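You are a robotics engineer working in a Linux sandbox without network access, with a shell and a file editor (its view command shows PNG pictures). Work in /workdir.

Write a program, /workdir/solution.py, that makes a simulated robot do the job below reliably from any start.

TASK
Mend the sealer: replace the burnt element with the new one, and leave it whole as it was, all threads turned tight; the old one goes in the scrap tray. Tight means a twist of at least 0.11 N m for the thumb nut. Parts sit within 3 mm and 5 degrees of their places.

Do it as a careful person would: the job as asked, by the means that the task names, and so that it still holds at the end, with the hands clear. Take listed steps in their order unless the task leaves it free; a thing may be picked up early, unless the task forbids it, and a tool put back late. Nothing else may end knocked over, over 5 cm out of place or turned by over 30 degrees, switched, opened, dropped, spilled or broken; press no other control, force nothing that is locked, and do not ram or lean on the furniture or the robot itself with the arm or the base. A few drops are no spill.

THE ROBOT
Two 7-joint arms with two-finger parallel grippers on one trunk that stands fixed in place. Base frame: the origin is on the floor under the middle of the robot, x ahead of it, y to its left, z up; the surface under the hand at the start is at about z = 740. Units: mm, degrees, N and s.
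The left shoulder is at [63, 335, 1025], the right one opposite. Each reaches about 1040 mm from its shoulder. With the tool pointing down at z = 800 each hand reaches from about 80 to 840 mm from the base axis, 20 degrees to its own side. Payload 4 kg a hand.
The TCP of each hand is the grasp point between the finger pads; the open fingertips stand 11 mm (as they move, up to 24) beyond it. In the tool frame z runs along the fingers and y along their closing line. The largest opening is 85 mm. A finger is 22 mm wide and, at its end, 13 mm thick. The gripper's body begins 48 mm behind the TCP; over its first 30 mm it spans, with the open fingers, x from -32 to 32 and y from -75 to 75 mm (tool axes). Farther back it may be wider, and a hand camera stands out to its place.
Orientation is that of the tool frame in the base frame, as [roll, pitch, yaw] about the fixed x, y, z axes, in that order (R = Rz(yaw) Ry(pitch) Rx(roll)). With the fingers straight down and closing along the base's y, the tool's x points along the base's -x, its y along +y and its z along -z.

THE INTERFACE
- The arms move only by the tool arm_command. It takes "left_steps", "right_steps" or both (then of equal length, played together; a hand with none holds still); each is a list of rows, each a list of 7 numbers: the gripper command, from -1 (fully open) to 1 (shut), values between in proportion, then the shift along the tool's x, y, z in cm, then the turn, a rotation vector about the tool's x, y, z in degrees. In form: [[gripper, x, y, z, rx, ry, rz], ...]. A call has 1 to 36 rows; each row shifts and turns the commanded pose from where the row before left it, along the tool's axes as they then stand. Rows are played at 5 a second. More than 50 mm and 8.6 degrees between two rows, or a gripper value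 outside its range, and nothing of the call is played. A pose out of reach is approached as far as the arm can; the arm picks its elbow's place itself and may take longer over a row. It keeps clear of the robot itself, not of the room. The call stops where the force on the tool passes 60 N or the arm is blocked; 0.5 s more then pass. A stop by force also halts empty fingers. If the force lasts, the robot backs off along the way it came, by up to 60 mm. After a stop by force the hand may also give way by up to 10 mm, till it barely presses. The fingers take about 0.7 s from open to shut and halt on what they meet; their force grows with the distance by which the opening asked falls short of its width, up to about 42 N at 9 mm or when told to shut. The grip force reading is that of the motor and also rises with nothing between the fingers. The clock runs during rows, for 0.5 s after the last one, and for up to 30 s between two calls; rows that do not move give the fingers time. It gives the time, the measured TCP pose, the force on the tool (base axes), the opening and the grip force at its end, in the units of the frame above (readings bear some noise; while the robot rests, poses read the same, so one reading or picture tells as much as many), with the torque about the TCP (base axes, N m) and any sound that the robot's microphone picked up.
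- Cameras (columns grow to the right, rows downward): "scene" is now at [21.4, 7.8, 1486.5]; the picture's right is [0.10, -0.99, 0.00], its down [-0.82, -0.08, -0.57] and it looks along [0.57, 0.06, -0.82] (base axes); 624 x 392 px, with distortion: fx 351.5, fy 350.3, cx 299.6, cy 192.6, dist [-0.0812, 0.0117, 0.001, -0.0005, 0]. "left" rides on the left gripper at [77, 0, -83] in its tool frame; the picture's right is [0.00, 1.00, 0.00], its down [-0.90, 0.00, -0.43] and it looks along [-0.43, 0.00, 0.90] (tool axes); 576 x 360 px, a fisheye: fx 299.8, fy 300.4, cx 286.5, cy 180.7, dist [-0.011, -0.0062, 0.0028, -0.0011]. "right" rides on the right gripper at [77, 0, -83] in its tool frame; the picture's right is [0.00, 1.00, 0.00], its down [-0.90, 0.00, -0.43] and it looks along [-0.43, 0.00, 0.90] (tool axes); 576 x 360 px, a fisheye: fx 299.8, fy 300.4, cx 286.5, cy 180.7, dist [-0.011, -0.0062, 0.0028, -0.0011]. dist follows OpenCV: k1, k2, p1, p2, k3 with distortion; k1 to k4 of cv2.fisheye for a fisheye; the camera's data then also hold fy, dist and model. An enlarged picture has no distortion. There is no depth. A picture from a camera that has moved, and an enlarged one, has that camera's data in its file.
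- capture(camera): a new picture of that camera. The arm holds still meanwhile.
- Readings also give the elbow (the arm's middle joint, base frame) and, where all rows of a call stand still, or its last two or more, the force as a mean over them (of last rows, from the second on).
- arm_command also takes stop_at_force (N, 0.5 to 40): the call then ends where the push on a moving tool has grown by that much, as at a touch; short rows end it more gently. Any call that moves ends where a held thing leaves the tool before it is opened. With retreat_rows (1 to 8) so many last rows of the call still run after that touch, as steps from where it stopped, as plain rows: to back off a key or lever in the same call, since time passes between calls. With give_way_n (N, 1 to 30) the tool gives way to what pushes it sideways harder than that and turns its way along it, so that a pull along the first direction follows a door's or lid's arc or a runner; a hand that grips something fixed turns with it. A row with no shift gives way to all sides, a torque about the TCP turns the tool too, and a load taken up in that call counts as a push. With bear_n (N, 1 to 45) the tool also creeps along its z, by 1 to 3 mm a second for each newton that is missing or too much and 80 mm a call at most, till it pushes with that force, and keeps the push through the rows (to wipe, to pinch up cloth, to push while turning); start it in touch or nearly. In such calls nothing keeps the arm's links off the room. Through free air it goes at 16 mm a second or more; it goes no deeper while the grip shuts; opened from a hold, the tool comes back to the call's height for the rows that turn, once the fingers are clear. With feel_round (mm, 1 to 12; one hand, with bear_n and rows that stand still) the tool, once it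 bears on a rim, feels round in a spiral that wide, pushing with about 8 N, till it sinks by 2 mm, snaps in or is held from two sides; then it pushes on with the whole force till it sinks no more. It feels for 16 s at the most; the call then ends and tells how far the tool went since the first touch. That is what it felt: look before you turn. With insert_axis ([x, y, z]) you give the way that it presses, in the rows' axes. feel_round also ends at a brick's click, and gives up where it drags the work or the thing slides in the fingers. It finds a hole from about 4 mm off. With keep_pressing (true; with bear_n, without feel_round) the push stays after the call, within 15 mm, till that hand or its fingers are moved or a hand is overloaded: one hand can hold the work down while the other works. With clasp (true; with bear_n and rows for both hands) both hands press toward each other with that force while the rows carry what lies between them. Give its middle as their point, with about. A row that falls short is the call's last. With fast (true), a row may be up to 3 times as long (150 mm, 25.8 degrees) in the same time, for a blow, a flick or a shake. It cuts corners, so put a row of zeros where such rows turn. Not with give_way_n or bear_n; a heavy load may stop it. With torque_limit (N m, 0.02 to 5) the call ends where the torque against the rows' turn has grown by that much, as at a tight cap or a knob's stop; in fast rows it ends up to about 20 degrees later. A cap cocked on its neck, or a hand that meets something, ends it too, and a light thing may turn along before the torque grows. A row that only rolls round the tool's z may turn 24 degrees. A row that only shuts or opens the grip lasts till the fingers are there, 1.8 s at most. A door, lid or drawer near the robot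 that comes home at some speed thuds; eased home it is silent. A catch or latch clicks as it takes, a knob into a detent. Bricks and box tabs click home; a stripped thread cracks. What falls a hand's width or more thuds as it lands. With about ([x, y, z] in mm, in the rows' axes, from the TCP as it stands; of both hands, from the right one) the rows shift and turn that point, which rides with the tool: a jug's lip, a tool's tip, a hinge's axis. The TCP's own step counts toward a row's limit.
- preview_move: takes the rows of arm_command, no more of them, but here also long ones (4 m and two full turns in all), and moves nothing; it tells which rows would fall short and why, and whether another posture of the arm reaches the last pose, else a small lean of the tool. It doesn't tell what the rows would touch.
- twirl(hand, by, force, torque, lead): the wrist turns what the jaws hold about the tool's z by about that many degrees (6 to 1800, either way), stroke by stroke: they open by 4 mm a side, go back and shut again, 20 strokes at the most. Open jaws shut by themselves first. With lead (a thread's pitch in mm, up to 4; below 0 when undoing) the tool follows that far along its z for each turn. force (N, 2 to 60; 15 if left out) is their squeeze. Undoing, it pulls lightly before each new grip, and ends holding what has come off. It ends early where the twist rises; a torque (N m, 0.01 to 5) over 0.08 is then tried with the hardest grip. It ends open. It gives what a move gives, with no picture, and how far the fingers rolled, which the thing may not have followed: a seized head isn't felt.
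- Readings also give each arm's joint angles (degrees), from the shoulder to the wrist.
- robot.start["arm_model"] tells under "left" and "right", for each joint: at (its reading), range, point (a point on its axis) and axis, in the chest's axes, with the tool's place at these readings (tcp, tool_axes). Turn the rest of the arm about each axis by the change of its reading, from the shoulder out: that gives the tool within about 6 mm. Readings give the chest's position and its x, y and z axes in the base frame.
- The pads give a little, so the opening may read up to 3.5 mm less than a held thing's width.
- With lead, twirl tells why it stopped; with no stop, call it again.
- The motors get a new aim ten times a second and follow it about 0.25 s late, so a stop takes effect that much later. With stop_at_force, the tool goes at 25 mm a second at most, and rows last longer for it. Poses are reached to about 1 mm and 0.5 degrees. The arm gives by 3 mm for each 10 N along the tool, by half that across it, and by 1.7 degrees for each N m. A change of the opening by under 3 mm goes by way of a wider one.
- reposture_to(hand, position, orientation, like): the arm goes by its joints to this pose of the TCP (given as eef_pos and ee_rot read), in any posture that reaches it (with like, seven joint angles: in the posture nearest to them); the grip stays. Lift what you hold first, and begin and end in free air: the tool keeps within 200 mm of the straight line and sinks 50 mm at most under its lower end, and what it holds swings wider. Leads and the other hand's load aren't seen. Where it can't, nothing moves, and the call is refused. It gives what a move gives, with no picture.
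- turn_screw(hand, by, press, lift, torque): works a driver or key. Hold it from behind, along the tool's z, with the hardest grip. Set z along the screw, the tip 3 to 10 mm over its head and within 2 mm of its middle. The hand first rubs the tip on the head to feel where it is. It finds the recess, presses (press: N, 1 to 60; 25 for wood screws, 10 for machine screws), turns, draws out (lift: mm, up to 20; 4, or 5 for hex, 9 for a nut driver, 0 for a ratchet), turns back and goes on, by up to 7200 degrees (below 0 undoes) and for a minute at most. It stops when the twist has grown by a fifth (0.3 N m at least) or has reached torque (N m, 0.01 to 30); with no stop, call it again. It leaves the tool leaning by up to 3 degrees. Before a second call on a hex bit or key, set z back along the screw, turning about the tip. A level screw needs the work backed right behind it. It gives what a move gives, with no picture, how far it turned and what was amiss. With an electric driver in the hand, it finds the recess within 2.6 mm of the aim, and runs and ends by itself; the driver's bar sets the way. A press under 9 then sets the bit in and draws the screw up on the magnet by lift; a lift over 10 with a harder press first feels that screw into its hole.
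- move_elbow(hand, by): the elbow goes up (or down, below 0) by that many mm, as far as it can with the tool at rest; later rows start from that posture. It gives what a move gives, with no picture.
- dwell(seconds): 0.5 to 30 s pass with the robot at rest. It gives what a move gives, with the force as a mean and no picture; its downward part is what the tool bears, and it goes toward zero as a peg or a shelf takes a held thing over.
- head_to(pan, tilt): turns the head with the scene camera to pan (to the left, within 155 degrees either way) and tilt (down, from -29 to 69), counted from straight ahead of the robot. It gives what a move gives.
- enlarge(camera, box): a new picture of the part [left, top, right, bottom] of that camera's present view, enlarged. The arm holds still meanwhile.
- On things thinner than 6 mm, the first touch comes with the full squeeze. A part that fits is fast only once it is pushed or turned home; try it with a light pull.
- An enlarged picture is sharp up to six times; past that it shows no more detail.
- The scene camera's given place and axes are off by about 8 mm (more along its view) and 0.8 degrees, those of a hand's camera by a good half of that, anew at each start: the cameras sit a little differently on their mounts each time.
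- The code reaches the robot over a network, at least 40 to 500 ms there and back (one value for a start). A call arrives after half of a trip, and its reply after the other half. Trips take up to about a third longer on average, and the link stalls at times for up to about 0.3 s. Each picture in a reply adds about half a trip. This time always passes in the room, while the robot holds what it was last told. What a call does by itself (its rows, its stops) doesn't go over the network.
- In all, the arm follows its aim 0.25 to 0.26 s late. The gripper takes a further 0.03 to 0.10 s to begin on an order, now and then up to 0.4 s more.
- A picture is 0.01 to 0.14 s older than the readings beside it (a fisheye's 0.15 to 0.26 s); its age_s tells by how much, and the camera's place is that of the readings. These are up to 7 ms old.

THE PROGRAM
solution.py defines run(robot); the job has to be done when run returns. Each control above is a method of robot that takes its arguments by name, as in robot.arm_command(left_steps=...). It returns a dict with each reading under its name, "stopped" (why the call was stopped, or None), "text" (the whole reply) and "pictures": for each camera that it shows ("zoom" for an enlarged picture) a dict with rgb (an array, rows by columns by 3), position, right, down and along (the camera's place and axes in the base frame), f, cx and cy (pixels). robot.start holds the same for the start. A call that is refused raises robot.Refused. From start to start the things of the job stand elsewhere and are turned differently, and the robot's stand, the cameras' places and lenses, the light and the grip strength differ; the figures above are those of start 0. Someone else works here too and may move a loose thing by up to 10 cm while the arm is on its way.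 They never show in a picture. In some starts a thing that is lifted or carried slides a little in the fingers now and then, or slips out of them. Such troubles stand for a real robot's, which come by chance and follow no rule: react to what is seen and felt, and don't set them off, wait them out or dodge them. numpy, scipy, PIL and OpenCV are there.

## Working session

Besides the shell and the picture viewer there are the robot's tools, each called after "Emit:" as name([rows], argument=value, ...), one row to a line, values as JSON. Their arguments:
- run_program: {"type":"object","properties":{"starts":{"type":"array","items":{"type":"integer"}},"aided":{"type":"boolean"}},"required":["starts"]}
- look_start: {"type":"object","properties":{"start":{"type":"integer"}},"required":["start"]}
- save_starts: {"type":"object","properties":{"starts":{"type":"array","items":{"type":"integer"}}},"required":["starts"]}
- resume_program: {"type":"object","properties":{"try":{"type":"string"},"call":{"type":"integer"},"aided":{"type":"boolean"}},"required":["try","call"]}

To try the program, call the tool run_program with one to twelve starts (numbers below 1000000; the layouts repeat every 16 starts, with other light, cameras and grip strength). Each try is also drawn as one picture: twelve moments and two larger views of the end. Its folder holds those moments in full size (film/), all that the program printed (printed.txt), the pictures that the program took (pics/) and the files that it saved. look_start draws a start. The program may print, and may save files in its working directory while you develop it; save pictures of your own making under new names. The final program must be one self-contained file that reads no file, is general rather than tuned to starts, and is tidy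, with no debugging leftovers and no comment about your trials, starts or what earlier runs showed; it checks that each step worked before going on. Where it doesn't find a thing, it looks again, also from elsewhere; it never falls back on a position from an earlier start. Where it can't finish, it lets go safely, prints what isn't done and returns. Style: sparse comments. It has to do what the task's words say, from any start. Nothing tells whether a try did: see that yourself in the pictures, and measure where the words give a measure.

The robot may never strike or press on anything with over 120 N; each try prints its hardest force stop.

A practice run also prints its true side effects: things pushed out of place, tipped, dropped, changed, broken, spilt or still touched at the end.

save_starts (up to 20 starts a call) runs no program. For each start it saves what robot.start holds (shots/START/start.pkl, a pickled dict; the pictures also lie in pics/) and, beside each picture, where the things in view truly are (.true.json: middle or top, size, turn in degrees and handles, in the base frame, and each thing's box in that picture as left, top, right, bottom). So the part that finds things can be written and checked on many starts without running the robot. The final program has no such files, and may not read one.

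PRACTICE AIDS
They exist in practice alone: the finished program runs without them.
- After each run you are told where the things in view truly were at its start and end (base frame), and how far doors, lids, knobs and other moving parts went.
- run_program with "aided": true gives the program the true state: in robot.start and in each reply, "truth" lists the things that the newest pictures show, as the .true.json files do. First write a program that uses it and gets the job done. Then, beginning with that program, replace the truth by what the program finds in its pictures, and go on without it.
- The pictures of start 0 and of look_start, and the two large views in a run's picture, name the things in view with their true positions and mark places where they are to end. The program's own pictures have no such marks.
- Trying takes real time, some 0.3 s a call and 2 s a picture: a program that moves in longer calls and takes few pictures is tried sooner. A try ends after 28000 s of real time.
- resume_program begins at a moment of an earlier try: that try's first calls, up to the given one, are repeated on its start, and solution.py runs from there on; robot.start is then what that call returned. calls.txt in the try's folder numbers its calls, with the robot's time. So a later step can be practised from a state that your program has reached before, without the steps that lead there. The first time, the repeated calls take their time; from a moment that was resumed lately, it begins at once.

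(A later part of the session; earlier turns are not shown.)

```bash
cd /workdir; ls; ls runs | tail -15; wc -l src/*.py; cat dev/build.sh; cat dev/lg.sh
```

```text
__pycache__
dev
pics
runs
shots
solution.py
src
start0
tmp
019_start25
019_start26
019_start27
020_start28
020_start29
020_start30
020_start31
020_start32
020_start33
020_start34
020_start35
020_start36
020_start38
020_start42
020_start43
  162 src/10_geometry.py
  111 src/20_models.py
  285 src/30_vision.py
  162 src/40_hand.py
  329 src/50_job.py
  598 src/60_steps.py
 1647 total
#!/bin/sh
# usage: build.sh [final | extra files...]
cd /workdir
if [ "$1" = final ]; then cat src/*.py > solution.py; else cat src/*.py dev/trace.py "$@" > solution.py; fi
python -m py_compile solution.py && wc -l solution.py
#!/bin/sh
# usage: lg.sh run from to
awk -v a=${2:-0} -v b=${3:-99999} '$1+0>=a && $1+0<=b' /workdir/runs/$1/log.txt | grep -v "drift" | awk '/unreachable/{n++; l=$0; next} {if(n) print l, "x" n; n=0; print}' | sed -e "s/stopped in row/stop/; s/the force on the tool changed.*/force/; s/(left hand)//; s/(right hand)//; s/  */ /g" | cut -c1-170
```

```bash
cd /workdir; cat src/60_steps.py
```

```text
class Job(Workbench):
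    HOVER = 38
    TIGHT = 0.11
    PITCH = 0.8

    # ---- taking hold

    def grasps(self, part):
        """Tool poses that hold the part so that it can be fitted."""
        kind, T = part.kind, part.pose
        if not kind.small:
            return self.crosswise(part, [0])
        yaws = self.yaws(heading(T[:3, 2]))[:2] if lying(T) else self.yaws()
        return [placed(down(yaw), T[:3, 3]) @ shift(z=kind.depth - TIP) for yaw in yaws]

    def cramped_grasps(self, part):
        """For a part in a tight spot: grasps that are shallow, off centre or leaning; roomy and plain ones first."""
        kind, T = part.kind, part.pose
        if kind.small:
            askew = np.arange(0, 360, 22.5)
            plain = [placed(down(heading(T[:3, 2]) + a), T[:3, 3]) @ shift(z=1.5 - TIP) for a in askew]
            oddness = 1.5 * lying(T) * np.abs(np.sin(np.radians(2 * askew))) + 0.5 * lying(T) * (askew % 180 > 0)
        else:
            plain = self.crosswise(part, np.linspace(-1, 1, 9) * (kind.outline[:, 1].max() - 10))
            oddness = np.array([apart(grasp, T) / 60 for grasp in plain])
        changes = np.array(list(itertools.product((0, 1, -1), repeat=3)))
        grasps = np.array([grasp @ shift(z=TIP) @ turn(12 * roll, 15 * lean) @ shift(6 * along, 0, -TIP)
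                           for roll, lean, along in changes for grasp in plain])
        oddness = np.add.outer(np.abs(changes) @ [1.2, 0.7, 1], oddness).ravel()
        points = hand_points(round(kind.width + 10))[::5] @ grasps[:, :3, :3].transpose(0, 2, 1) + grasps[:, None, :3, 3]
        room = distance(self.obstacles(part)[1:], points).min(1)
        order = np.argsort(oddness - np.minimum(room, 4) + self.attempt / 3 * np.random.rand(len(room)))
        return grasps[order[room[order] > -2]]

    def crosswise(self, part, offsets):
        """Grasps from above across a long part, so far from its middle: square to it, or else plumb and higher."""
        kind, T = part.kind, part.pose
        level = shift(*T[:3, 3]) @ turn(z=heading(T[:3, 1]))
        sloped = level @ turn(y=between(T[:3, 1], UP) - 90)
        across = T[:3, 0] if abs(T[2, 0]) < abs(T[2, 2]) else T[:3, 2]
        square = swung(sloped, sloped[:3, 1], across * np.sign(across @ sloped[:3, 1]))
        ends = sorted((0, 180), key=lambda a: between((level @ down(a))[:3, 0], -self.sealer[:3, 1]))
        grasps = []
        for frame, depth in ((square, kind.depth), (sloped, kind.depth), (sloped, kind.depth - 1.5)):
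            body = apply(inv(frame) @ T, kind.outline)
            sides = body[body[:, 2] > -kind.depth - 1.2, 1]
            middle = frame @ shift(y=(sides.min() + sides.max()) / 2)
            grasps += [middle @ down(a) @ shift(x=x, z=depth - TIP) for x in offsets for a in ends]
        return grasps

    def tipping_grasps(self, T):
        """Leaning grasps from which a nut or clip can be tipped towards upright."""
        yaws = [heading(-T[:3, 2])] if lying(T) else self.yaws()
        place = T[:3, 3] + 1.5 * T[:3, 2] * [1, 1, 0]
        place[2] = max(place[2], self.sealer[2, 3] + 8.3)
        return [placed(down(yaw, lean), place) @ shift(z=depth - TIP)
                for lean, depth in ((-32, 0), (-20, 1.5), (-8, 3)) for yaw in yaws]

    def pick(self, part, grasps, ways=((True, 16), (False, 16), (False, 7))):
        """Shuts the fingers on the part by the first grasp that has room. False if none has."""
        for strict, spare in ways:
            for grasp in grasps:
                shut, hover = breadth(part, grasp), grasp @ shift(z=-self.HOVER)
                if all(self.clear(grasp @ shift(z=-d), shut + spare + 6 * strict, part, strict) for d in (0, 12, 25)) \
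                        and self.clear(grasp, shut, part, False) and self.travel(hover, shut + spare, [grasp], strict):
                    self.seize(part, grasp)
                    return True
        return False

    def take(self, part):
        if not (self.pick(part, self.grasps(part)) or self.pick(part, self.cramped_grasps(part), [(False, 8)])):
            if not part.kind.small:
                self.shove(part)
            raise Retry(f'no way to take hold of the {part.name}')

    def shove(self, part):
        """Pushes a long part along by one end, with shut fingers, until its other end can be grasped."""
        hand, T, outline = self.hand, part.pose, part.kind.outline
        half = outline[:, 1].max()
        for far, sign in itertools.product((30, 50, 75, 100, 140), (1, -1)):
            rear = shift(*apply(T, (0, -sign * half, 0))) @ turn(z=heading(sign * T[:3, 1]))
            ahead = Part(part.name, part.kind, at=shift(*rear[:3, 0] * far) @ T)
            if distance(self.obstacles(part), apply(ahead.pose, outline)).min() < -3 or not any(
                    self.clear(grasp, breadth(ahead, grasp) + 14, part, False)
                    for grasp in self.crosswise(ahead, (half - 18, 18 - half))):
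                continue
            for lean, aside, yaw in itertools.product((0, 14, -14), (0, 7, -7, 13, -13), (90, 270, 0, 180)):
                start, end = (rear @ shift(x - 13, aside, 2) @ down(yaw, lean) @ shift(z=-TIP) for x in (-3, far))
                way = [start] + hand.steps(start, end, 12)
                if all(self.clear(tool, 0, part, False) for tool in way) \
                        and self.travel(raised(start, self.HOVER), 0, [start, end], False):
                    hand.move(raised(start, -7), step=4, stop_at_force=4)
                    hand.move(raised(hand.aim, 0.8), None)
                    hand.move(raised(end, hand.aim[2, 3] - end[2, 3]), step=5, stop_at_force=8)
                    hand.move(shift(*rear[:3, 0] * -4) @ hand.aim, step=4)
                    part.pose = ahead.pose
                    return

    def confirm(self, part, axes):
        """The part's pose by a last look before the fingers go down, unless something stands in the way."""
        kind, others = part.kind, self.obstacles(part)
        view = self.hand.look(around(part.pose, kind, 8))
        edges, own = moved_edges(part.pose, kind.edges), moved(part.pose, kind.solids)
        if len(view.visible(edges, own + others)) < 0.6 * len(view.visible(edges, own)):
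            return part.pose
        span, freedom = (4, (2, 2, 0, 0, 0, 0)) if kind.small else (6, (2, 2, 0, 0, 0, 1))
        starts = part.pose, slide([view], kind, part.pose, others, (span, span, 0))
        seen, quality = max((match_edges([view], kind, T, freedom, axes, others) for T in starts), key=lambda fit: fit[1])
        if quality < 0.3 or apart(seen, part.pose) > 1.3 * span or shape_score([view], kind, seen) < 0.25:
            raise Retry(f'the {part.name} is not where it was')
        return seen

    def seize(self, part, grasp):
        hand, kind = self.hand, part.kind
        part.sure = False
        seen = self.confirm(part, grasp)
        grasp, part.pose = seen @ inv(part.pose) @ grasp, seen
        hand.settle(grasp @ shift(z=-22), tolerance=1)
        deepest = grasp @ shift(z=5.5 * (kind in (OLD, NEW)))
        if hand.move(deepest, step=4, stop_at_force=4):
            depth = (inv(grasp) @ hand.at)[2, 3]
            if depth < -1.5:
                raise Retry(f'the fingers met something near the {part.name}')
            deepest = grasp @ shift(z=depth - 0.6)
        hand.settle(deepest, step=4, tolerance=0.6)
        hand.move(0, None)
        if hand.gap < 1.5:
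            raise Retry(f'the fingers missed the {part.name}')
        hand.grip = inv(hand.at) @ part.pose
        hand.grip[1, 3] = (inv(grasp) @ part.pose)[1, 3]

    def lift(self, part):
        hand = self.hand
        hand.load = part
        if hand.move(raised(hand.aim, 22), step=4, stop_at_force=25):
            hand.load = None
            raise Retry(f'the {part.name} is stuck')

    def check_grip(self):
        """Looks at the held part. A long one's grip is measured anew; a small one that slid has to be set down."""
        hand, kind = self.hand, self.hand.load.kind
        T = hand.at @ hand.grip
        points = around(T, kind, 5)
        view = hand.look(points[apply(inv(hand.at), points)[:, 0] > -25])
        if kind.small:
            across = hand.at @ turn(y=-37)
            fits = [match_edges([view], kind, shift(*across[:3, 0] * d) @ T, (2, 0, 0, 0, 0, 0), across, reaches=(1, 0.6, 0.4))
                    for d in np.arange(-6, 6.1, 1.5)]
            slide = lambda fit: norm(fit[0][:3, 3] - T[:3, 3])
            if slide(max(fits, key=lambda fit: fit[1] - 0.02 * slide(fit))) > 1.5 + 0.5 * self.attempt:
                raise Retry(f'the {hand.load.name} slid in the fingers')
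            return
        along = 4 * (kind is COVER)  # an element's ends are out of sight
        starts = [match_colours([view], kind, T, (0, 1.5 * along, 3, 6, 0, 0))[0]]
        starts += [T @ shift(y=y) @ turn(x=a) for y in {-along, 0, along} for a in (-5, 0, 5)]
        fits = [match_edges([view], kind, start, (3, 0.3, 3, 2, 3, 0.2), hand.at) for start in starts]
        T, quality = max(fits, key=lambda fit: fit[1])
        if quality < 0.3:
            raise Retry(f'the {hand.load.name} sits badly in the fingers')
        hand.grip = inv(hand.at) @ T

    # ---- letting go

    def let_go(self):
        hand = self.hand
        if hand.load:
            hand.load.pose, hand.load = hand.at @ hand.grip, None
        hand.move(hand.gap + 12, None, hand.aim @ shift(z=-30), step=10)

    def lower(self, goal):
        """Sets the held part down by touch."""
        hand = self.hand
        if not hand.move(raised(goal, 12), step=5, stop_at_force=3):
            hand.move(raised(goal, -7), step=2.5, stop_at_force=3)
        if hand.at[2, 3] > goal[2, 3] + 13:
            raise Retry(f'something is in the way under the {hand.load.name}')
        self.let_go()

    def home(self, part):
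        """Near where the part is best set down."""
        return self.sealer @ (shift(-50, -265) if part.kind is COVER else shift(-108, part.seat[1, 3]))

    def places(self, rest, need, again):
        """Tool poses that set the load on bare table in this attitude, and if it is to be tipped again, a grasp for that."""
        hand, part = self.hand, self.hand.load
        kind, S = part.kind, self.sealer
        rest = placed(rest, (0, 0, 0))
        height = -apply(rest, kind.outline)[:, 2].min()
        spots = apply(S, grid((-330, 20), (-400, 400), (height, height), step=10))
        spots = spots[(norm(spots[:, :2] - hand.shoulder, axis=1) < 660) & (self.room_at(spots) > need)]
        spots = spots[np.argsort(norm(spots - (self.home(part) @ shift(y=25 * self.attempt))[:3, 3], axis=1))[:600]]
        if kind.small:
            now = heading((rest @ inv(hand.grip))[:3, 1]) - 90
            turns = [yaw - now for yaw in self.yaws()[:4 if upright(rest) and not again else 12]]
        else:
            turns = sorted((heading(S[:3, a]) - heading(rest[:3, 1]) + b for a in (1, 0) for b in (0, 180)),
                           key=lambda a: abs((a + 180) % 360 - 180))
        things = self.obstacles(strict=True)[1:]
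        tries = dict.fromkeys(turns, 3)
        for spot, a in ((spot, a) for spot in spots for a in turns if tries[a]):
            T = shift(*spot) @ turn(z=a) @ rest
            goal, body = T @ inv(hand.grip), apply(T, kind.outline)
            if (self.room_at(body) > need - 16).all() and distance(things, body).min() > need - 16 \
                    and self.clear(raised(goal, 7), round(hand.gap + 20), part):
                then = [grasp for grasp in self.tipping_grasps(T)[:2 * again] if self.clear(grasp, 46, part)]
                if then or not again:
                    tries[a] -= 1
                    yield goal, *then[:1]

    def put_down(self, tip=False):
        """Sets the held part on bare table; or tips it so far that it falls the rest of a quarter turn."""
        hand, part = self.hand, self.hand.load
        if between(hand.aim[:3, 2], -UP) > 40:
            self.travel(plumb(hand.aim))
        held = plumb(hand.at) @ hand.grip
        if tip:
            held = plumb(hand.at) @ turn(y=min(58, between(held[:3, 2], UP))) @ hand.grip
        level = levelled(held, part.kind)
        rest = held if tip or between(held[:3, 2], level[:3, 2]) > (33 if part.kind.small else 20) else level
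        for need in (34, 24):
            for way in self.places(rest, need, part.kind.small and not tip and not upright(level)):
                if self.travel(raised(way[0], 36), then=way):
                    return self.lower(way[0])
        raise Retry(f'no room to set the {part.name} down')

    # ---- threads

    def stroke(self, nut):
        """The two ends of the widest turn that the hand can make on the nut's stud, loosening from first to last."""
        place, base = self.seat(nut)[:3, 3], heading(self.sealer[:3, 0])
        for span in (90, 66, 42):
            for middle in (90, 102, 78, 270, 114, 66, 258, 282):
                poses = [placed(down(base + middle + a), place) @ shift(z=NUT.depth - TIP)
                         for a in np.linspace(-span / 2, span / 2, 5)]
                if all(self.clear(T, 28, nut) for T in poses):
                    return poses[0], poses[-1], span
        raise Retry('no room to turn the nut')

    def held_by_thread(self):
        return self.hand.force[2] < -2.5

    def unscrew(self, nut):
        hand = self.hand
        first, last, span = self.stroke(nut)
        rise = nut.pose[2, 3] - self.seat(nut)[2, 3]
        if not self.pick(nut, [raised(first, rise)]):
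            raise Retry('no way to the nut')
        first, back = hand.aim, []
        for _ in range(3200 // span):
            last = raised(first @ turn(z=-span), self.PITCH * span / 360)
            hand.move(*back, last, raised(last, 3), None, None)
            if not self.held_by_thread():
                hand.move(raised(last, 6), None, None)
                if not self.held_by_thread():
                    return
            first = last @ turn(z=span)
            back = [last, None, 28, first, 0]
        raise Retry('the nut does not come off')

    def start_thread(self, span):
        """Presses the held nut on its stud and turns it until a light pull shows that it has caught."""
        hand, centred = self.hand, self.hand.aim
        for attempt in range(4):
            if attempt % 2:
                hand.feel(8, 3)
            start, turned = hand.aim, hand.aim @ turn(z=span)
            hand.move(raised(start, -4.5), None, raised(turned, -4.5), raised(turned, 5), None, None)
            if self.held_by_thread():
                hand.move(turned)
                return
            hand.move(raised(centred, 5))
            hand.move(raised(centred, -5), step=1.2, stop_at_force=3)
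        raise Retry('the nut does not catch the thread')

    def wring(self, start, span):
        """Turns the nut slowly with the hardest grip; the greatest twist that it held for two steps on end."""
        hand, twists = self.hand, [0]
        hand.move(0, None)
        for angle in range(6, span + 1, 6):
            hand.move(start @ turn(z=angle), None)
            twists.append(hand.twist)
            if np.mean(twists[-2:]) > 1.9 * self.TIGHT:
                break
        return np.convolve(twists, [0.5, 0.5]).max()

    def tighten(self, start, span):
        """Runs the nut down with a light grip, which slips before it can do harm, and then wrings it tight.

        The fingers slip at a twist not far over the one asked for, so the margins of several strokes are summed.
        """
        hand, resists, margin = self.hand, False, 0
        for stroke in range(4000 // span):
            hand.move(None, 28, start)
            if resists or not stroke:
                hand.settle(start, step=4)
                start = hand.aim
            if resists:
                margin += max(0, self.wring(start, span) - 1.25 * self.TIGHT)
                if margin > 0.65 * self.TIGHT:
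                    return
                resists = margin > 0 or stroke * span > 2300
            else:
                hand.move(15.5)
                resists = hand.move(start @ turn(z=span), torque_limit=0.08) or stroke * span > 2300
        raise Retry('the nut does not come tight')

    # ---- steps: each looks at how things stand, does what is missing, and checks the result

    def parked(self, part):
        low = apply(part.pose, part.kind.outline)[:, 2].min() - self.sealer[2, 3]
        return upright(part.pose, 6) and low < 2.8

    def move_aside(self, part):
        """Takes the part to bare table; one that has fallen over is turned towards upright on the way."""
        self.use(part.pose, self.home(part))
        self.survey()
        tip = False
        if part.kind is NUT and self.on_post(part):
            self.unscrew(part)
        elif part.kind.small and part.pose[2, 2] < 0.7 and self.pick(part, self.tipping_grasps(part.pose), [(True, 16)]):
            tip = True
        else:
            self.take(part)
        self.lift(part)
        self.put_down(tip)
        self.locate(part)

    def turn_over(self, part):
        """Passes a long part from one hand to the other, so that its top comes up."""
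        self.use(part.pose)
        giver, taker = self.hand, self.other
        if not taker.calibrated:
            raise GiveUp(f'the {part.name} lies the wrong way up')
        self.survey()
        top = levelled(part.pose, part.kind)[:3, 2]
        if not self.pick(part, [T for T in self.crosswise(part, (30,)) if T[:3, 1] @ top * taker.outward < 0.5]):
            return self.move_aside(part)
        self.lift(part)

        def taking(T):
            grasp = max((T @ down(a) @ shift(x=-30, z=part.kind.depth - TIP) for a in (90, 270)), key=lambda T: T[0, 0])
            return shift(y=140 * taker.outward, z=30) @ plumb(grasp), grasp

        held = turn(x=taker.outward * between(top, UP) / 2) @ down(180) @ shift(z=-TIP)
        for lean, y in itertools.product((0, 15, -15), (0, -60, 60)):
            offer = self.sealer @ shift(-125, y, 140) @ turn(y=lean) @ held
            way = taking(offer @ giver.grip)
            if giver.allows(offer) and taker.allows(way[1]) and taker.reaches(way) \
                    and self.travel(plumb(offer)) and self.travel(offer):
                break
        else:
            raise Retry(f'no way to hand the {part.name} over')
        self.check_grip()
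        part.pose = taker.sealer @ inv(giver.sealer) @ giver.at @ giver.grip
        beside, grasp = taking(part.pose)
        self.hand = taker
        try:
            if not (self.travel(beside) and self.pick(part, [grasp])):
                raise Retry(f'the other hand does not reach the {part.name}')
            taker.load, giver.load = part, None
        finally:
            self.hand, empty = (taker, giver) if taker.load else (giver, taker)
            if apart(empty.at, self.hand.at) < 250:
                away = empty.aim @ shift(z=-60)
                aside = shift(y=80 * empty.outward, z=30) @ plumb(away)
                empty.move(70, None, away, aside, raised(aside, 120), step=20)
                self.retire(empty)
        self.put_down()
        self.locate(part)

    def park(self, part):
        self.locate(part)
        for _ in range(5):
            if self.parked(part):
                return
            if part.kind.small or part.pose[2, 2] > 0.7:
                self.move_aside(part)
            else:
                self.turn_over(part)
        if not self.parked(part):
            raise Retry(f'the {part.name} does not stand on the table')

    def fetch(self, part, yaws=None):
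        """Carries the part to just above its seat. Returns the part's pose there."""
        if not upright(part.pose, 20):
            self.park(part)
        self.use(part.pose, self.seat(part))
        hand, seat = self.hand, self.seat(part)
        if not self.pick(part, self.grasps(part)):
            self.move_aside(part)
            raise Retry(f'the {part.name} had to be moved first')
        self.lift(part)
        if part.kind.small:
            hand.grip = shift(*hand.grip[:3, 3]) @ DOWN
            goals = [placed(turn(z=yaw), seat[:3, 3]) for yaw in (yaws or self.yaws)()]
        else:
            goals = sorted((seat, seat @ turn(z=180))[:1 + (part.kind is NEW)],
                           key=lambda T: between(T[:3, 1], part.pose[:3, 1]))
        for goal in goals:
            tool = goal @ inv(hand.grip)
            if self.clear(tool, round(part.kind.width + 12)) and self.travel(raised(tool, 21), then=[tool]):
                self.check_grip()
                return goal
        raise Retry(f'no way to bring the {part.name} to its place')

    def in_tray(self, part):
        x, y, z = np.abs(apply(inv(self.tray.pose) @ part.pose, part.kind.outline)).max(0)
        return x < 44 and y < 134 and z < 14

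    def over_tray(self):
        """Carries the load to the tray, following it if it has been moved. Returns the tool's pose for letting go."""
        hand, tray = self.hand, self.tray
        for _ in range(3):
            rest = levelled(plumb(hand.at) @ hand.grip, OLD)
            skew = (heading(tray.pose[:3, 1]) - heading(rest[:3, 1]) + 90) % 180 - 90
            goals = [placed(turn(z=skew + a) @ rest, tray.pose[:3, 3] - 6 * UP) @ inv(hand.grip) for a in (0, 180)]
            goal = next((T for T in goals if self.travel(raised(T @ shift(x=40), 80), then=[T])), None)
            if goal is None:
                break
            self.check_grip()
            view = hand.look()
            view.hidden |= view.silhouette(moved(hand.at @ hand.grip, OLD.solids))
            T, score = match_colours([view], TRAY, tray.pose, (40, 40, 0, 0, 0, 8))
            if score < 0.2 or (apart(T, tray.pose) < 12 and between(T[:3, 1], tray.pose[:3, 1]) < 8):
                return goal
            tray.pose = T
        raise Retry('no way to the scrap tray')

    def scrap(self, part):
        self.locate(part)
        self.find_tray()
        if self.in_tray(part):
            return
        self.use(part.pose, self.tray.pose)
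        self.take(part)
        self.lift(part)
        goal = self.over_tray()
        self.hand.move(raised(goal, 55), step=15)
        self.lower(goal)
        self.find_tray()
        self.locate(part)
        if not self.in_tray(part):
            raise Retry(f'the {part.name} is not in the tray')

    def lay_on(self, part):
        """Puts the element over its studs or the cover over its pins."""
        self.locate(part)
        if self.seated(part):
            return
        goal, hand = self.fetch(part), self.hand
        for x, y in ((0, 0), (0, 0), (1.3, 0), (-1.3, 0), (0, 1.3), (0, -1.3)):
            tool = goal @ shift(x, y) @ inv(hand.grip)
            hand.settle(raised(tool, 19))
            hand.move(raised(tool, -3), step=1.2, stop_at_force=4)
            if hand.at[2, 3] < tool[2, 3] + 3.5:
                self.let_go()
                self.locate(part)
                break
            hand.move(raised(tool, 21), None, step=4)
            self.check_grip()
        if hand.load or not self.seated(part):
            raise Retry(f'the {part.name} is not seated')

    def screw_on(self, nut):
        self.locate(nut)
        if self.on_post(nut):
            self.use(nut.pose)
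            _, start, span = self.stroke(nut)
            if not self.pick(nut, [raised(start, nut.pose[2, 3] - self.seat(nut)[2, 3])]):
                raise Retry('no way to the nut')
            self.hand.load = nut
        else:
            goal = self.fetch(nut, lambda: [self.hand.split(self.stroke(nut)[1])[3]])
            _, start, span = self.stroke(nut)
            tool = goal @ inv(self.hand.grip)
            self.hand.settle(raised(tool, 15))
            self.hand.move(raised(tool, -2), step=1.2, stop_at_force=3)
        self.start_thread(span)
        self.hand.load, nut.pose = None, self.seat(nut)
        self.tighten(raised(start, 0.8), span)
        self.let_go()
        self.locate(nut)
        if not self.seated(nut):
            raise Retry('the nut is not down on the element')

    def press_on(self, clip):
        self.locate(clip)
        if self.on_post(clip):
            self.use(clip.pose)
            if not self.pick(clip, self.grasps(clip)):
                raise Retry('no way to the clip')
            self.hand.load = clip
            tool = raised(self.hand.aim, self.seat(clip)[2, 3] - clip.pose[2, 3])
        else:
            tool = self.fetch(clip) @ inv(self.hand.grip)
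            self.hand.settle(raised(tool, 18))
        hand = self.hand
        hand.move(raised(tool, -6), step=1.2, stop_at_force=12)
        if 'snap' not in hand.text:
            hand.feel(18, 2)
        if hand.at[2, 3] > tool[2, 3] + 4:
            raise Retry('the clip does not go on its pin')
        self.let_go()
        self.locate(clip)
        if not self.seated(clip):
            raise Retry('the clip is not home')

    def check_whole(self):
        self.use(self.sealer)
        for yaw in self.yaws():
            if self.travel(vantage(apply(self.sealer, (-12, 0, 70)), yaw, (-5, 0, 125)), 85):
                view = self.hand.look(apply(self.sealer, grid((-60, 30), (-130, 130), (60, 90), step=90)))
                if match_edges([view], SEALER, self.sealer, (1, 1, 1, 0, 0, 0.3))[1] > 0.35:
                    return
        raise Retry('the sealer does not look whole')

    # ---- the whole

    def recover(self):
        """Gets the hand empty and clear after a step went wrong."""
        hand = self.hand
        for _ in range(3):
            with contextlib.suppress(Retry):
                if hand.load:
                    hand.move(raised(hand.at, 22), step=4, stop_at_force=20)
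                    self.put_down()
                elif hand.gap > 1.5 and hand.opening < hand.gap - 1.5:
                    self.let_go()
                else:
                    hand.move(hand.at @ shift(z=-20), step=8)
                break
            self.attempt += 1
        with contextlib.suppress(Retry):
            if hand.load:
                hand.move(plumb(hand.aim), raised(plumb(hand.aim), -200), step=5, stop_at_force=3)
                self.let_go()
            if self.sealer is not None:
                self.overlook()

    def persist(self, step, *parts, attempts=8):
        self.switched = None
        for attempt in range(attempts):
            self.attempt = attempt
            try:
                return step(*parts)
            except Retry as trouble:
                reason = str(trouble)
                self.recover()
                for part in parts:
                    part.sure = False
        raise GiveUp(reason)

    def prepare(self):
        self.persist(self.find_sealer)
        for hand in self.hands:
            with contextlib.suppress(GiveUp):
                self.persist(self.calibrate, attempts=4)
            if hand is self.hands[0] or not hand.calibrated:
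                self.persist(self.change_hands)
        if not self.hand.calibrated:
            raise GiveUp('the sealer could not be measured')
        self.persist(self.locate, self.new)

    def withdraw(self):
        try:
            if self.sealer is not None:
                self.overlook()
            self.retire(self.hand)
        except Retry as trouble:
            print('The hand could not be drawn back:', trouble)

    def mend(self):
        each = lambda text, step, pair: [(text, step, part) for part in pair]
        steps = [('find the sealer and the new element', self.prepare),
                 *each('take off a clip', self.park, self.clips[::-1]),
                 ('take off the cover', self.park, self.cover),
                 *each('take off a nut', self.park, self.nuts),
                 ('put the burnt element in the tray', self.scrap, self.old),
                 ('lay in the new element', self.lay_on, self.new),
                 *each('tighten a nut', self.screw_on, self.nuts[::-1]),
                 ('put on the cover', self.lay_on, self.cover),
                 *each('press on a clip', self.press_on, self.clips),
                 ('check the sealer', self.check_whole)]
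        for k, (_, *step) in enumerate(steps):
            try:
                self.persist(*step)
            except GiveUp as trouble:
                print(f'Stopped: {trouble}. Not done: {"; ".join(text for text, *_ in steps[k:])}.')
                break
        else:
            print('The sealer is mended.')
        self.withdraw()


def run(robot):
    Job(robot).mend()
```

```bash
cd /workdir; cat src/40_hand.py src/50_job.py
```

```text
# ---------------------------------------------------------------- one arm

class Retry(Exception):
    """A step went wrong; it can be tried again."""


class GiveUp(Exception):
    """A step can't be done."""


class Hand:
    UPPER_ARM, FOREARM, WRIST, SHOULDER_HEIGHT = 421, 314, 309, 1025

    def __init__(self, robot, side):
        self.robot, self.side = robot, side
        self.outward = 1 if side == 'left' else -1
        self.shoulder = np.array([63.0, 335.0 * self.outward])
        self.read(robot.start)
        self.aim, self.opening = self.at, 85
        self.load, self.grip, self.trail = None, None, []
        self.mount, self.tint, self.sealer, self.calibrated = np.eye(4), None, None, False
        self.lens = View(robot.start['pictures'][side], self.at, self.gap, self.mount)

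    def read(self, reply):
        get = lambda name: reply[f'{self.side}_{name}']
        self.at = pose(get('eef_pos'), Rot.from_euler('xyz', get('ee_rot'), degrees=True).as_matrix())
        self.force = np.array(reply.get(f'{self.side}_mean force', get('force')), float)
        self.twist, self.gap, self.text = get('wrist_torque')[2], get('finger_gap'), reply['text']
        self.joints = list(get('joint angles'))
        return reply

    def call(self, control, **arguments):
        try:
            return self.read(getattr(self.robot, control)(**arguments))
        except self.robot.Refused as refusal:
            self.aim = self.at
            raise Retry(f'the robot refused a move ({refusal})')

    def stretch(self, *poses):
        return max(norm(T[:2, 3] - self.shoulder) for T in poses)

    def split(self, T):
        """Place, yaw and tilt. The wrist can't turn the camera past the shoulder, so yaw counts on from there."""
        x, y, z, w = Rot.from_matrix((T @ DOWN)[:3, :3]).as_quat()
        bearing = heading(T[:2, 3] - self.shoulder)
        yaw = bearing + (2 * heading((w, z)) - bearing) % 360
        tilt = Rot.from_matrix((turn(z=-yaw) @ T @ DOWN)[:3, :3]).as_rotvec(degrees=True)
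        return np.array([*T[:3, 3], yaw, *tilt[:2]])

    def allows(self, T):
        """Whether the pose is within reach, with the wrist neither at its stop nor bent over backwards."""
        wrist = (T @ shift(z=-self.WRIST))[:3, 3] - [*self.shoulder, self.SHOULDER_HEIGHT]
        far = norm(wrist)
        if not 250 < far < 724 or not 16 < self.split(T)[3] - heading(T[:2, 3] - self.shoulder) < 344:
            return False
        corner = np.degrees(np.arccos((self.FOREARM ** 2 + far ** 2 - self.UPPER_ARM ** 2) / (2 * self.FOREARM * far)))
        forearm = turn(z=heading(wrist)) @ turn(y=between(wrist, UP) + corner)
        inward, aside, _ = T[:3, 2] @ forearm[:3, :3]
        return between(T[:3, 2], -UP) < 6 or inward > 0.2 - 0.5 * abs(aside)

    @property
    def contorted(self):
        return abs(self.joints[2]) > 60 or abs(self.joints[4]) > 50 or self.joints[5] < 0

    def straighten(self, goal):
        """Goes to the goal by the joints, into the usual posture with the elbow up."""
        bearing = heading(goal[:2, 3] - self.shoulder)
        usual = [-self.outward * bearing, 15, 0, 80, 0, 85, self.outward * (180 + bearing - self.split(goal)[3])]
        angles = Rot.from_matrix(goal[:3, :3]).as_euler('xyz', degrees=True)
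        self.call('reposture_to', hand=self.side, position=goal[:3, 3].tolist(), orientation=angles.tolist(),
                  like=[float(a) for a in usual])
        self.aim = self.at

    def steps(self, start, goal, step, swing=7.5):
        a, b = self.split(start), self.split(goal)
        count = max(1, int(np.ceil(max(norm(b[:3] - a[:3]) / step, norm(b[3:] - a[3:]) / swing))))
        return [shift(*c[:3]) @ turn(z=c[3]) @ turn(*c[4:]) @ DOWN for c in np.linspace(a, b, count + 1)[1:]]

    def row(self, start, end):
        change = inv(start) @ end
        spin = Rot.from_matrix(change[:3, :3]).as_rotvec(degrees=True)
        return [round(float(v), 5) for v in (1 - 2 * self.opening / 85, *change[:3, 3] / 10, *spin)]

    def reaches(self, way):
        poses = [self.aim]
        for goal in way:
            poses += self.steps(poses[-1], goal, 150, 45)
        rows = [self.row(a, b) for a, b in zip(poses, poses[1:])]
        try:
            return 'fall short' not in self.robot.preview_move(**{f'{self.side}_steps': rows})['text']
        except self.robot.Refused:
            return False

    def move(self, *legs, step=40, **how):
        """Plays the legs: a pose to go to, a finger opening, or None for a pause. True if a set limit stopped it."""
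        rows = []
        for leg in legs:
            poses = [self.aim]
            if np.ndim(leg) == 2:
                change = inv(self.aim) @ leg
                roll = self.split(self.aim)[3] - self.split(leg)[3]
                if norm(change[:3, 3]) < 4 and change[2, 2] > 0.9997 and abs(roll) > 8:
                    count = int(np.ceil(abs(roll) / 23))
                    poses += [self.aim @ turn(z=roll * (k + 1) / count) for k in range(count)]
                poses += self.steps(poses[-1], leg, step)
            else:
                self.opening = self.opening if leg is None else min(float(leg), 85)
                poses.append(self.aim)
            rows += [self.row(a, b) for a, b in zip(poses, poses[1:])]
            self.aim = poses[-1]
        return any(self.play(rows[k:k + 36], how) for k in range(0, len(rows), 36))

    def play(self, rows, how):
        stopped = self.call('arm_command', **{f'{self.side}_steps': rows}, **how)['stopped']
        short = 'out of reach' in self.text
        if stopped or short:
            give = self.at[:3, :3].T @ self.force * [0.15, 0.15, 0.3]
            self.aim = self.at @ shift(*-give * (norm(self.force) > 2.5))
            self.opening = 85 * (1 - rows[-1][0]) / 2
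        if self.load and self.gap < 1.5:
            part, self.load = self.load, None
            part.pose, part.sure, part.lost = self.at @ self.grip, False, True
            raise Retry(f'the {part.name} slipped out')
        if short or (stopped and not how):
            raise Retry('the arm was stopped' if stopped else 'a pose was out of reach')
        return bool(stopped)

    def feel(self, force, radius):
        """Feels round until the load sinks onto its post, and then eases off."""
        self.move(*[None] * 5, bear_n=force, feel_round=radius)
        for _ in range(6):
            self.aim = self.at
            if abs(self.force[2]) > 1.5:
                self.move(raised(self.aim, 0.45 * self.force[2]), None, None)
        self.aim = self.at

    def settle(self, goal, step=15, tolerance=0.5):
        """Goes to the goal and corrects the aim until the measured pose agrees."""
        for _ in range(7):
            self.move(goal, None, step=step)
            error = inv(goal) @ self.at
            spin = Rot.from_matrix(error[:3, :3]).as_rotvec(degrees=True)
            if norm(error[:3, 3] * [1, 1, 0.6]) < tolerance and norm(spin) < 0.7 * tolerance:
                break
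            self.aim = goal @ nudge(0.5 * np.r_[error[:3, 3], spin])
        self.aim = goal if norm(error[:3, 3]) < tolerance else self.aim

    def look(self, points=None):
        """A picture of the whole view, or enlarged round the points."""
        if points is None:
            picture = self.robot.capture(camera=self.side)['pictures'][self.side]
        else:
            self.lens.tool, self.lens.mount = self.at, self.mount
            pixels = self.lens.pixels(points)
            low = np.clip(pixels.min(0) - 8, 0, self.lens.size - 60)
            high = np.clip(pixels.max(0) + 8, low + 60, self.lens.size)
            picture = self.robot.enlarge(camera=self.side, box=[int(v) for v in (*low, *high)])['pictures']['zoom']
        view = View(picture, self.at, self.gap, self.mount, self.tint)
        self.tint = view.tint
        return view


# ---------------------------------------------------------------- the job

class Part:
    def __init__(self, name, kind, seat=None, at=None):
        self.name, self.kind, self.seat, self.pose = name, kind, seat, at
        self.sure = False  # the pose was measured from close by
        self.lost = False  # the pose is only where it was last held


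def vantage(target, yaw, where, lean=0):
    """The tool pose from which the target lies at `where` in the tool's frame."""
    return shift(*target) @ down(yaw, lean) @ shift(*-np.array(where, float))


def around(T, kind, margin):
    box = grid(*zip(kind.outline.min(0) - margin, kind.outline.max(0) + margin), step=60)
    return apply(T, box)


def upright(T, limit=12):
    return between(T[:3, 2], UP) < limit


def lying(T):
    return abs(T[2, 2]) < 0.7


def breadth(part, grasp):
    """How far the fingers have to open round the part."""
    body = apply(inv(grasp) @ part.pose, part.kind.outline)
    return round(2 * np.abs(body[body[:, 2] < TIP + 1.2, 1]).max(initial=0))


class Workbench:
    """Knows where things are, and moves the hands among them."""

    ROOM_CORNER, ROOM_CELL = np.array([-400.0, -480.0]), 3.0

    def __init__(self, robot):
        self.hands = [Hand(robot, 'right'), Hand(robot, 'left')]
        self.hand = self.hands[0]
        self.clips = [Part('cover clip', CLIP, seat) for seat in CLIP_SEATS]
        self.nuts = [Part('thumb nut', NUT, seat) for seat in NUT_SEATS]
        self.cover = Part('cover', COVER, COVER_SEAT)
        self.old, self.new = Part('burnt element', OLD, ELEMENT_SEAT), Part('new element', NEW, ELEMENT_SEAT)
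        self.tray = Part('scrap tray', TRAY)
        self.parts = [*self.clips, *self.nuts, self.cover, self.old, self.new, self.tray]
        self.room, self.attempt, self.switched = None, 0, None

    @property
    def sealer(self):
        return self.hand.sealer

    @property
    def other(self):
        return self.hands[self.hand is self.hands[0]]

    def seat(self, part):
        return self.sealer @ part.seat

    def obstacles(self, but=None, strict=False):
        solids = moved(self.sealer, [TABLE] + HOUSING + BEHIND * strict)
        for part in self.parts:
            if part.pose is not None and not part.lost and part is not but and part is not self.hand.load:
                solids += moved(part.pose, part.kind.solids)
        return solids

    def room_at(self, points):
        """How much bare table there is round each point."""
        cells = np.round((apply(inv(self.sealer), points)[:, :2] - self.ROOM_CORNER) / self.ROOM_CELL).astype(int)
        return self.room[tuple(np.clip(cells, 0, np.array(self.room.shape) - 1).T)]

    def clear(self, T, opening, part=None, strict=True):
        """Whether the hand fits there; if strict, it also keeps off whatever isn't bare table."""
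        points = apply(T, hand_points(opening))
        if not self.hand.allows(T) or distance(self.obstacles(part, strict), points).min() < 0.3:
            return False
        low = points[points[:, 2] < self.sealer[2, 3] + 30]
        if not strict or self.room is None or not len(low):
            return True
        if part is not None and part is not self.hand.load:
            level = np.c_[low[:, :2], np.full(len(low), part.pose[2, 3])]
            low = low[distance(moved(part.pose, part.kind.solids), level) > 22]
        return bool((self.room_at(low) > 3).all())

    def routes(self, goal, opening, strict):
        """Clear ways to the goal: straight, or across at some height, or by the front of the sealer."""
        hand, start = self.hand, self.hand.aim
        points = hand_points(opening)
        if hand.load:
            points = np.vstack([points, apply(hand.grip, hand.load.kind.outline[::2])])
        solids = self.obstacles(strict=strict)
        padded = solids + moved(raised(self.sealer, 22), [TABLE])

        def free(a, b, solids, margin):
            return all(distance(solids, apply(T, points)).min() > margin for T in [a] + hand.steps(a, b, 18, 12))

        if free(start, goal, padded, 8):
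            yield [start, goal]
        front = apply(self.sealer, (-170, 0, 0))
        for detour in (False, True):
            for height in min(start[2, 3], goal[2, 3]) + np.array([0, 12, 25, 40, 60, 85, 115, 150, 200]):
                a, b = raised(start, height - start[2, 3]), raised(goal, height - goal[2, 3])
                way = [a, placed(a, (*front[:2], height)), placed(b, (*front[:2], height)), b] if detour else [a, b]
                if all(free(p, q, padded, 8) for p, q in zip(way, way[1:])) and free(b, goal, solids, 0) \
                        and (height >= start[2, 3] or free(start, a, solids, 0)):
                    yield way + [goal]
                    break

    def travel(self, goal, opening=None, then=(), strict=True):
        """Goes to the goal if it, and the poses meant to follow, can be reached. True if so."""
        hand = self.hand
        opening = hand.opening if opening is None or hand.load else opening
        gap = round(hand.gap) if hand.load else round(opening)
        if not all(hand.allows(T) for T in then) or not self.clear(goal, gap, strict=False):
            return False
        for way in self.routes(goal, gap, strict):
            if hand.reaches(way + list(then)):
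                way = [b for a, b in zip([hand.aim] + way, way[:1] + way[1:]) if b is way[0] or not np.allclose(a, b)]
                fingers = [opening] if opening != hand.opening else []
                hand.trail += [hand.aim, *way]
                hand.move(way[0], *fingers, *way[1:], None, None, step=22 if hand.load else 40)
                return True
        return False

    def yaws(self, along=None):
        """Yaws to try: square to the sealer, or along the given heading, first; least wrist travel first."""
        hand = self.hand
        base = heading(self.sealer[:3, 0]) if along is None else along
        now = hand.split(hand.aim)[3]
        travel = lambda a: abs(hand.split(placed(down(base + a), hand.aim[:3, 3]))[3] - now)
        first = sorted((0, 90, 180, 270) if along is None else (0, 180), key=travel)
        first = first[self.attempt % len(first):] + first[:self.attempt % len(first)]
        return [base + a for a in first + sorted(set(range(0, 360, 30)) - set(first), key=travel)]

    def overlook(self):
        """Goes to where the whole work place is in view, if need be by first backing out the way it came."""
        hand = self.hand
        goals = [self.sealer @ placed(down(yaw), (-205, 10 * hand.outward, height))
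                 for height in (320, 280, 240) for yaw in (0, 30, -30)]
        while not any(self.travel(goal, 85) for goal in goals):
            places = goals[3][:3, 3], (*hand.aim[:2, 3], goals[6][2, 3])
            if any(self.travel(placed(hand.aim, place)) for place in places):
                hand.straighten(goals[0])
                break
            if not hand.trail:
                raise Retry('no way to a view of the table')
            hand.move(hand.trail.pop(), step=20)
        hand.trail = []
        if hand.contorted:
            with contextlib.suppress(Retry):
                hand.straighten(hand.aim)

    def retire(self, hand):
        hand.move(placed(down(140 * hand.outward), (190, 500 * hand.outward, 1130)))

    def use(self, *poses):
        """Changes hands if the poses are a stretch for this one and nearer to the other, or if this one has failed."""
        mine, theirs = self.hand.stretch(*poses), self.other.stretch(*poses)
        better = mine > 625 and theirs < mine - 25
        stuck = self.attempt in (3, 6) and self.switched != self.attempt and theirs < 680
        if self.other.calibrated and not self.hand.load and (better or stuck):
            self.change_hands()
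            self.switched = self.attempt

    def change_hands(self):
        self.overlook()
        self.retire(self.hand)
        self.hand = self.other
        self.overlook()

    # ---- finding things

    def find_sealer(self):
        self.retire(self.hands[1])
        ground = moved(shift(z=TABLE_HEIGHT), [TABLE])
        for place in ((380, -100), (380, 100), (380, -250), (250, -100)):
            self.hand.move(placed(down(heading(place - self.hand.shoulder) - 35), (*place, 1120)), None)
            for T, score in sightings(self.hand.look(), SEALER, ground, 72)[:1]:
                if score > 0.4:
                    for hand in self.hands:
                        hand.sealer = T
                    self.assume_seated()
                    return
        raise Retry('the sealer was not found')

    def assume_seated(self):
        for part in (*self.clips, *self.nuts, self.cover, self.old):
            part.pose, part.sure = self.seat(part), True

    def calibrate(self):
        """Finds the sealer's exact pose and the camera's true place on the hand from views all round."""
        hand, views, poses = self.hand, [], []
        far = hand.stretch(self.sealer)
        nearer = shift(*(hand.shoulder - self.sealer[:2, 3]) * np.clip(far - 640, 0, 80) / far)
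        for yaw, lean in ((0, -12), (90, 0), (180, 22), (270, 0), (0, 12))[::-hand.outward]:
            for more, share, height in ((m, s, h) for h in (125, 105) for s in (1, 0.4) for m in (0, 30, -30)):
                goal = nearer @ self.sealer @ vantage((-12, 0, 70), yaw + more, (-5, 0, height + 4 * self.attempt), lean * share)
                if self.travel(goal, 85):
                    view = hand.look(apply(self.sealer, grid((-60, 30), (-130, 130), (60, 90), step=90)))
                    T = match_colours([view], SEALER, self.sealer, (10, 10, 8, 0, 0, 2))[0]
                    T, quality = match_edges([view], SEALER, T, (5, 5, 5, 1, 1, 2), reaches=(4, 3, 2, 1, 0.5))
                    if quality > 0.4:
                        views.append(view)
                        poses.append(T)
                    break
        if len(views) < 4:
            raise Retry('too few good views of the sealer')
        A = np.vstack([np.c_[np.eye(3), -view.tool[:3, :3]] for view in views] + [np.c_[np.zeros((3, 3)), 0.1 * np.eye(3)]])
        fit = np.linalg.lstsq(A, np.r_[np.ravel([T[:3, 3] for T in poses]), 0, 0, 0], rcond=None)[0]
        for view in views:
            view.mount = shift(*fit[3:]) @ hand.mount
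        T = shift(*fit[:3]) @ turn(z=heading(sum(T[:3, 0] for T in poses)))
        T, quality = match_edges(views, SEALER, T, (5, 5, 5, 0, 0, 2), reaches=(4, 3, 2, 1.2, 0.7, 0.4, 0.4),
                                 mount_freedom=(4, 4, 4, 0.6, 0.6, 0.6))
        hand.sealer = T
        if quality < 0.5:
            raise Retry('the views of the sealer do not agree')
        hand.mount, hand.calibrated = views[0].mount, True
        self.assume_seated()

    def survey(self):
        """Looks over the table: where the tray is, and where there is room."""
        self.overlook()
        view = self.hand.look()
        cells = np.stack(np.indices((180, 320)), -1) * self.ROOM_CELL + self.ROOM_CORNER
        bare = view.sample(view.mask(('table',)).astype(np.uint8), apply(self.sealer, np.dstack([cells, 0 * cells[..., 0]])))
        bare = cv2.morphologyEx(bare.astype(np.uint8), cv2.MORPH_CLOSE, np.ones((3, 3), np.uint8))
        self.room = cv2.distanceTransform(np.pad(bare, 1), cv2.DIST_L2, 5)[1:-1, 1:-1] * self.ROOM_CELL
        self.spot_tray(view)
        return view

    def spot_tray(self, view):
        for T, score in sightings(view, TRAY, moved(self.sealer, [TABLE]), 12)[:1]:
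            if score > 0.5:
                self.tray.pose = placed(T, (*T[:2, 3], self.sealer[2, 3] + 12))
                return True
        return False

    def find_tray(self):
        if not any(self.spot_tray(view) for view in self.lookouts(self.sealer @ shift(x=-150))):
            raise Retry('the scrap tray was not found')

    def lookouts(self, near):
        """Wide views: from the front, from all round the given place, then further along the table."""
        yield self.survey()
        ground = (*near[:2, 3], self.sealer[2, 3])
        places = [(ground, yaw) for yaw in (90, 180, 270, 0)]
        places += [(apply(self.sealer, (x, y, 0)), yaw) for x, y, yaw in
                   ((-110, -260, 90), (40, -60, 90), (40, 60, 270), (-110, 260, 270), (-200, 0, 180))]
        for target, yaw in places:
            self.use(shift(*target))
            goals = (vantage(target, heading(self.sealer[:3, 0]) + yaw + more, (10, 0, height))
                     for height in (220, 180, 270) for more in (0, 35, -35))
            if any(self.travel(goal, 85) for goal in goals):
                yield self.hand.look()

    def guesses(self, part):
        if part.pose is not None and not part.lost:
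            yield part.pose
        near = self.sealer @ shift(x=-150) if part.pose is None else part.pose
        part.lost, tried = True, []
        for view in self.lookouts(near):
            found = sightings(view, part.kind, self.obstacles(part), 8)
            for T, score in sorted(found, key=lambda f: apart(f[0], near) / 1500 - f[1])[:5]:
                x, y, _ = (inv(self.sealer) @ T)[:3, 3]
                if score > 0.4 and -300 < x < 100 and abs(y) < 480 and not self.is_twin(part, T) \
                        and sum(apart(T, before) < 15 for before in tried) < 2:
                    tried.append(T)
                    yield T

    def is_twin(self, part, T):
        return any(other is not part and other.kind is part.kind and not other.lost and apart(other.pose, T) < 13
                   for other in self.parts)

    def inspect(self, part, guess):
        """Two close views of what is at the guess; the part's pose, if it is the part."""
        hand, kind, place = self.hand, part.kind, guess[:3, 3]
        ahead, height, opening = (14, 62, 36) if kind.small else (-12, 122, 85)
        others = self.obstacles(part)

        def in_sight(T):
            sight = np.linspace(place + 6 * UP, (T @ CAMERA)[:3, 3], 30)[3:]
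            return distance(others, sight).min() > 3

        for strict, more in ((True, 0), (True, 45), (False, 20), (False, 90)):
            for yaw in self.yaws(None if kind.small else heading(guess[:3, 1])):
                pair = [vantage(place, yaw, (ahead, side, height + more)) for side in (-33, 33)]
                pair.sort(key=lambda T: apart(T, hand.aim))
                if all(in_sight(T) and self.clear(T @ shift(z=9), opening, strict=strict) for T in pair) \
                        and self.travel(pair[0], opening, pair[1:], strict):
                    points = around(shift(*place), kind, 13) if kind.small else around(guess, kind, 12)
                    views = [hand.look(points)]
                    hand.move(pair[1], None, None, step=25)
                    views.append(hand.look(points))
                    return recognise(views, kind, guess, others)
        return None

    def locate(self, part):
        if part.sure:
            return
        for guess in self.guesses(part):
            self.use(guess)
            T = self.inspect(part, guess)
            if T is not None and not self.is_twin(part, T):
                part.pose, part.sure, part.lost = T, True, False
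                if self.seated(part):
                    part.pose = self.seat(part)
                return
        raise Retry(f'the {part.name} was not found')

    def offset(self, part, T):
        """How far the part is aside of the pose T and above it."""
        return apart(part.pose, T), part.pose[2, 3] - T[2, 3]

    def seated(self, part):
        aside, above = self.offset(part, self.seat(part))
        if part.kind.small:
            return aside < 2.5 and abs(above) < 2 and upright(part.pose, 5)
        skew = between(part.pose[:3, 1], self.sealer[:3, 1])
        skew = min(skew, 180 - skew) if part.kind is NEW else skew
        return aside < 2.5 and abs(above) < 3.5 and skew < 1.5 and upright(part.pose, 5)

    def on_post(self, part):
        """Whether a nut or clip is on its stud or pin, however loosely."""
        aside, above = self.offset(part, self.seat(part))
        return part.kind.small and aside < 2.5 and -3 < above < 11 and upright(part.pose)
```

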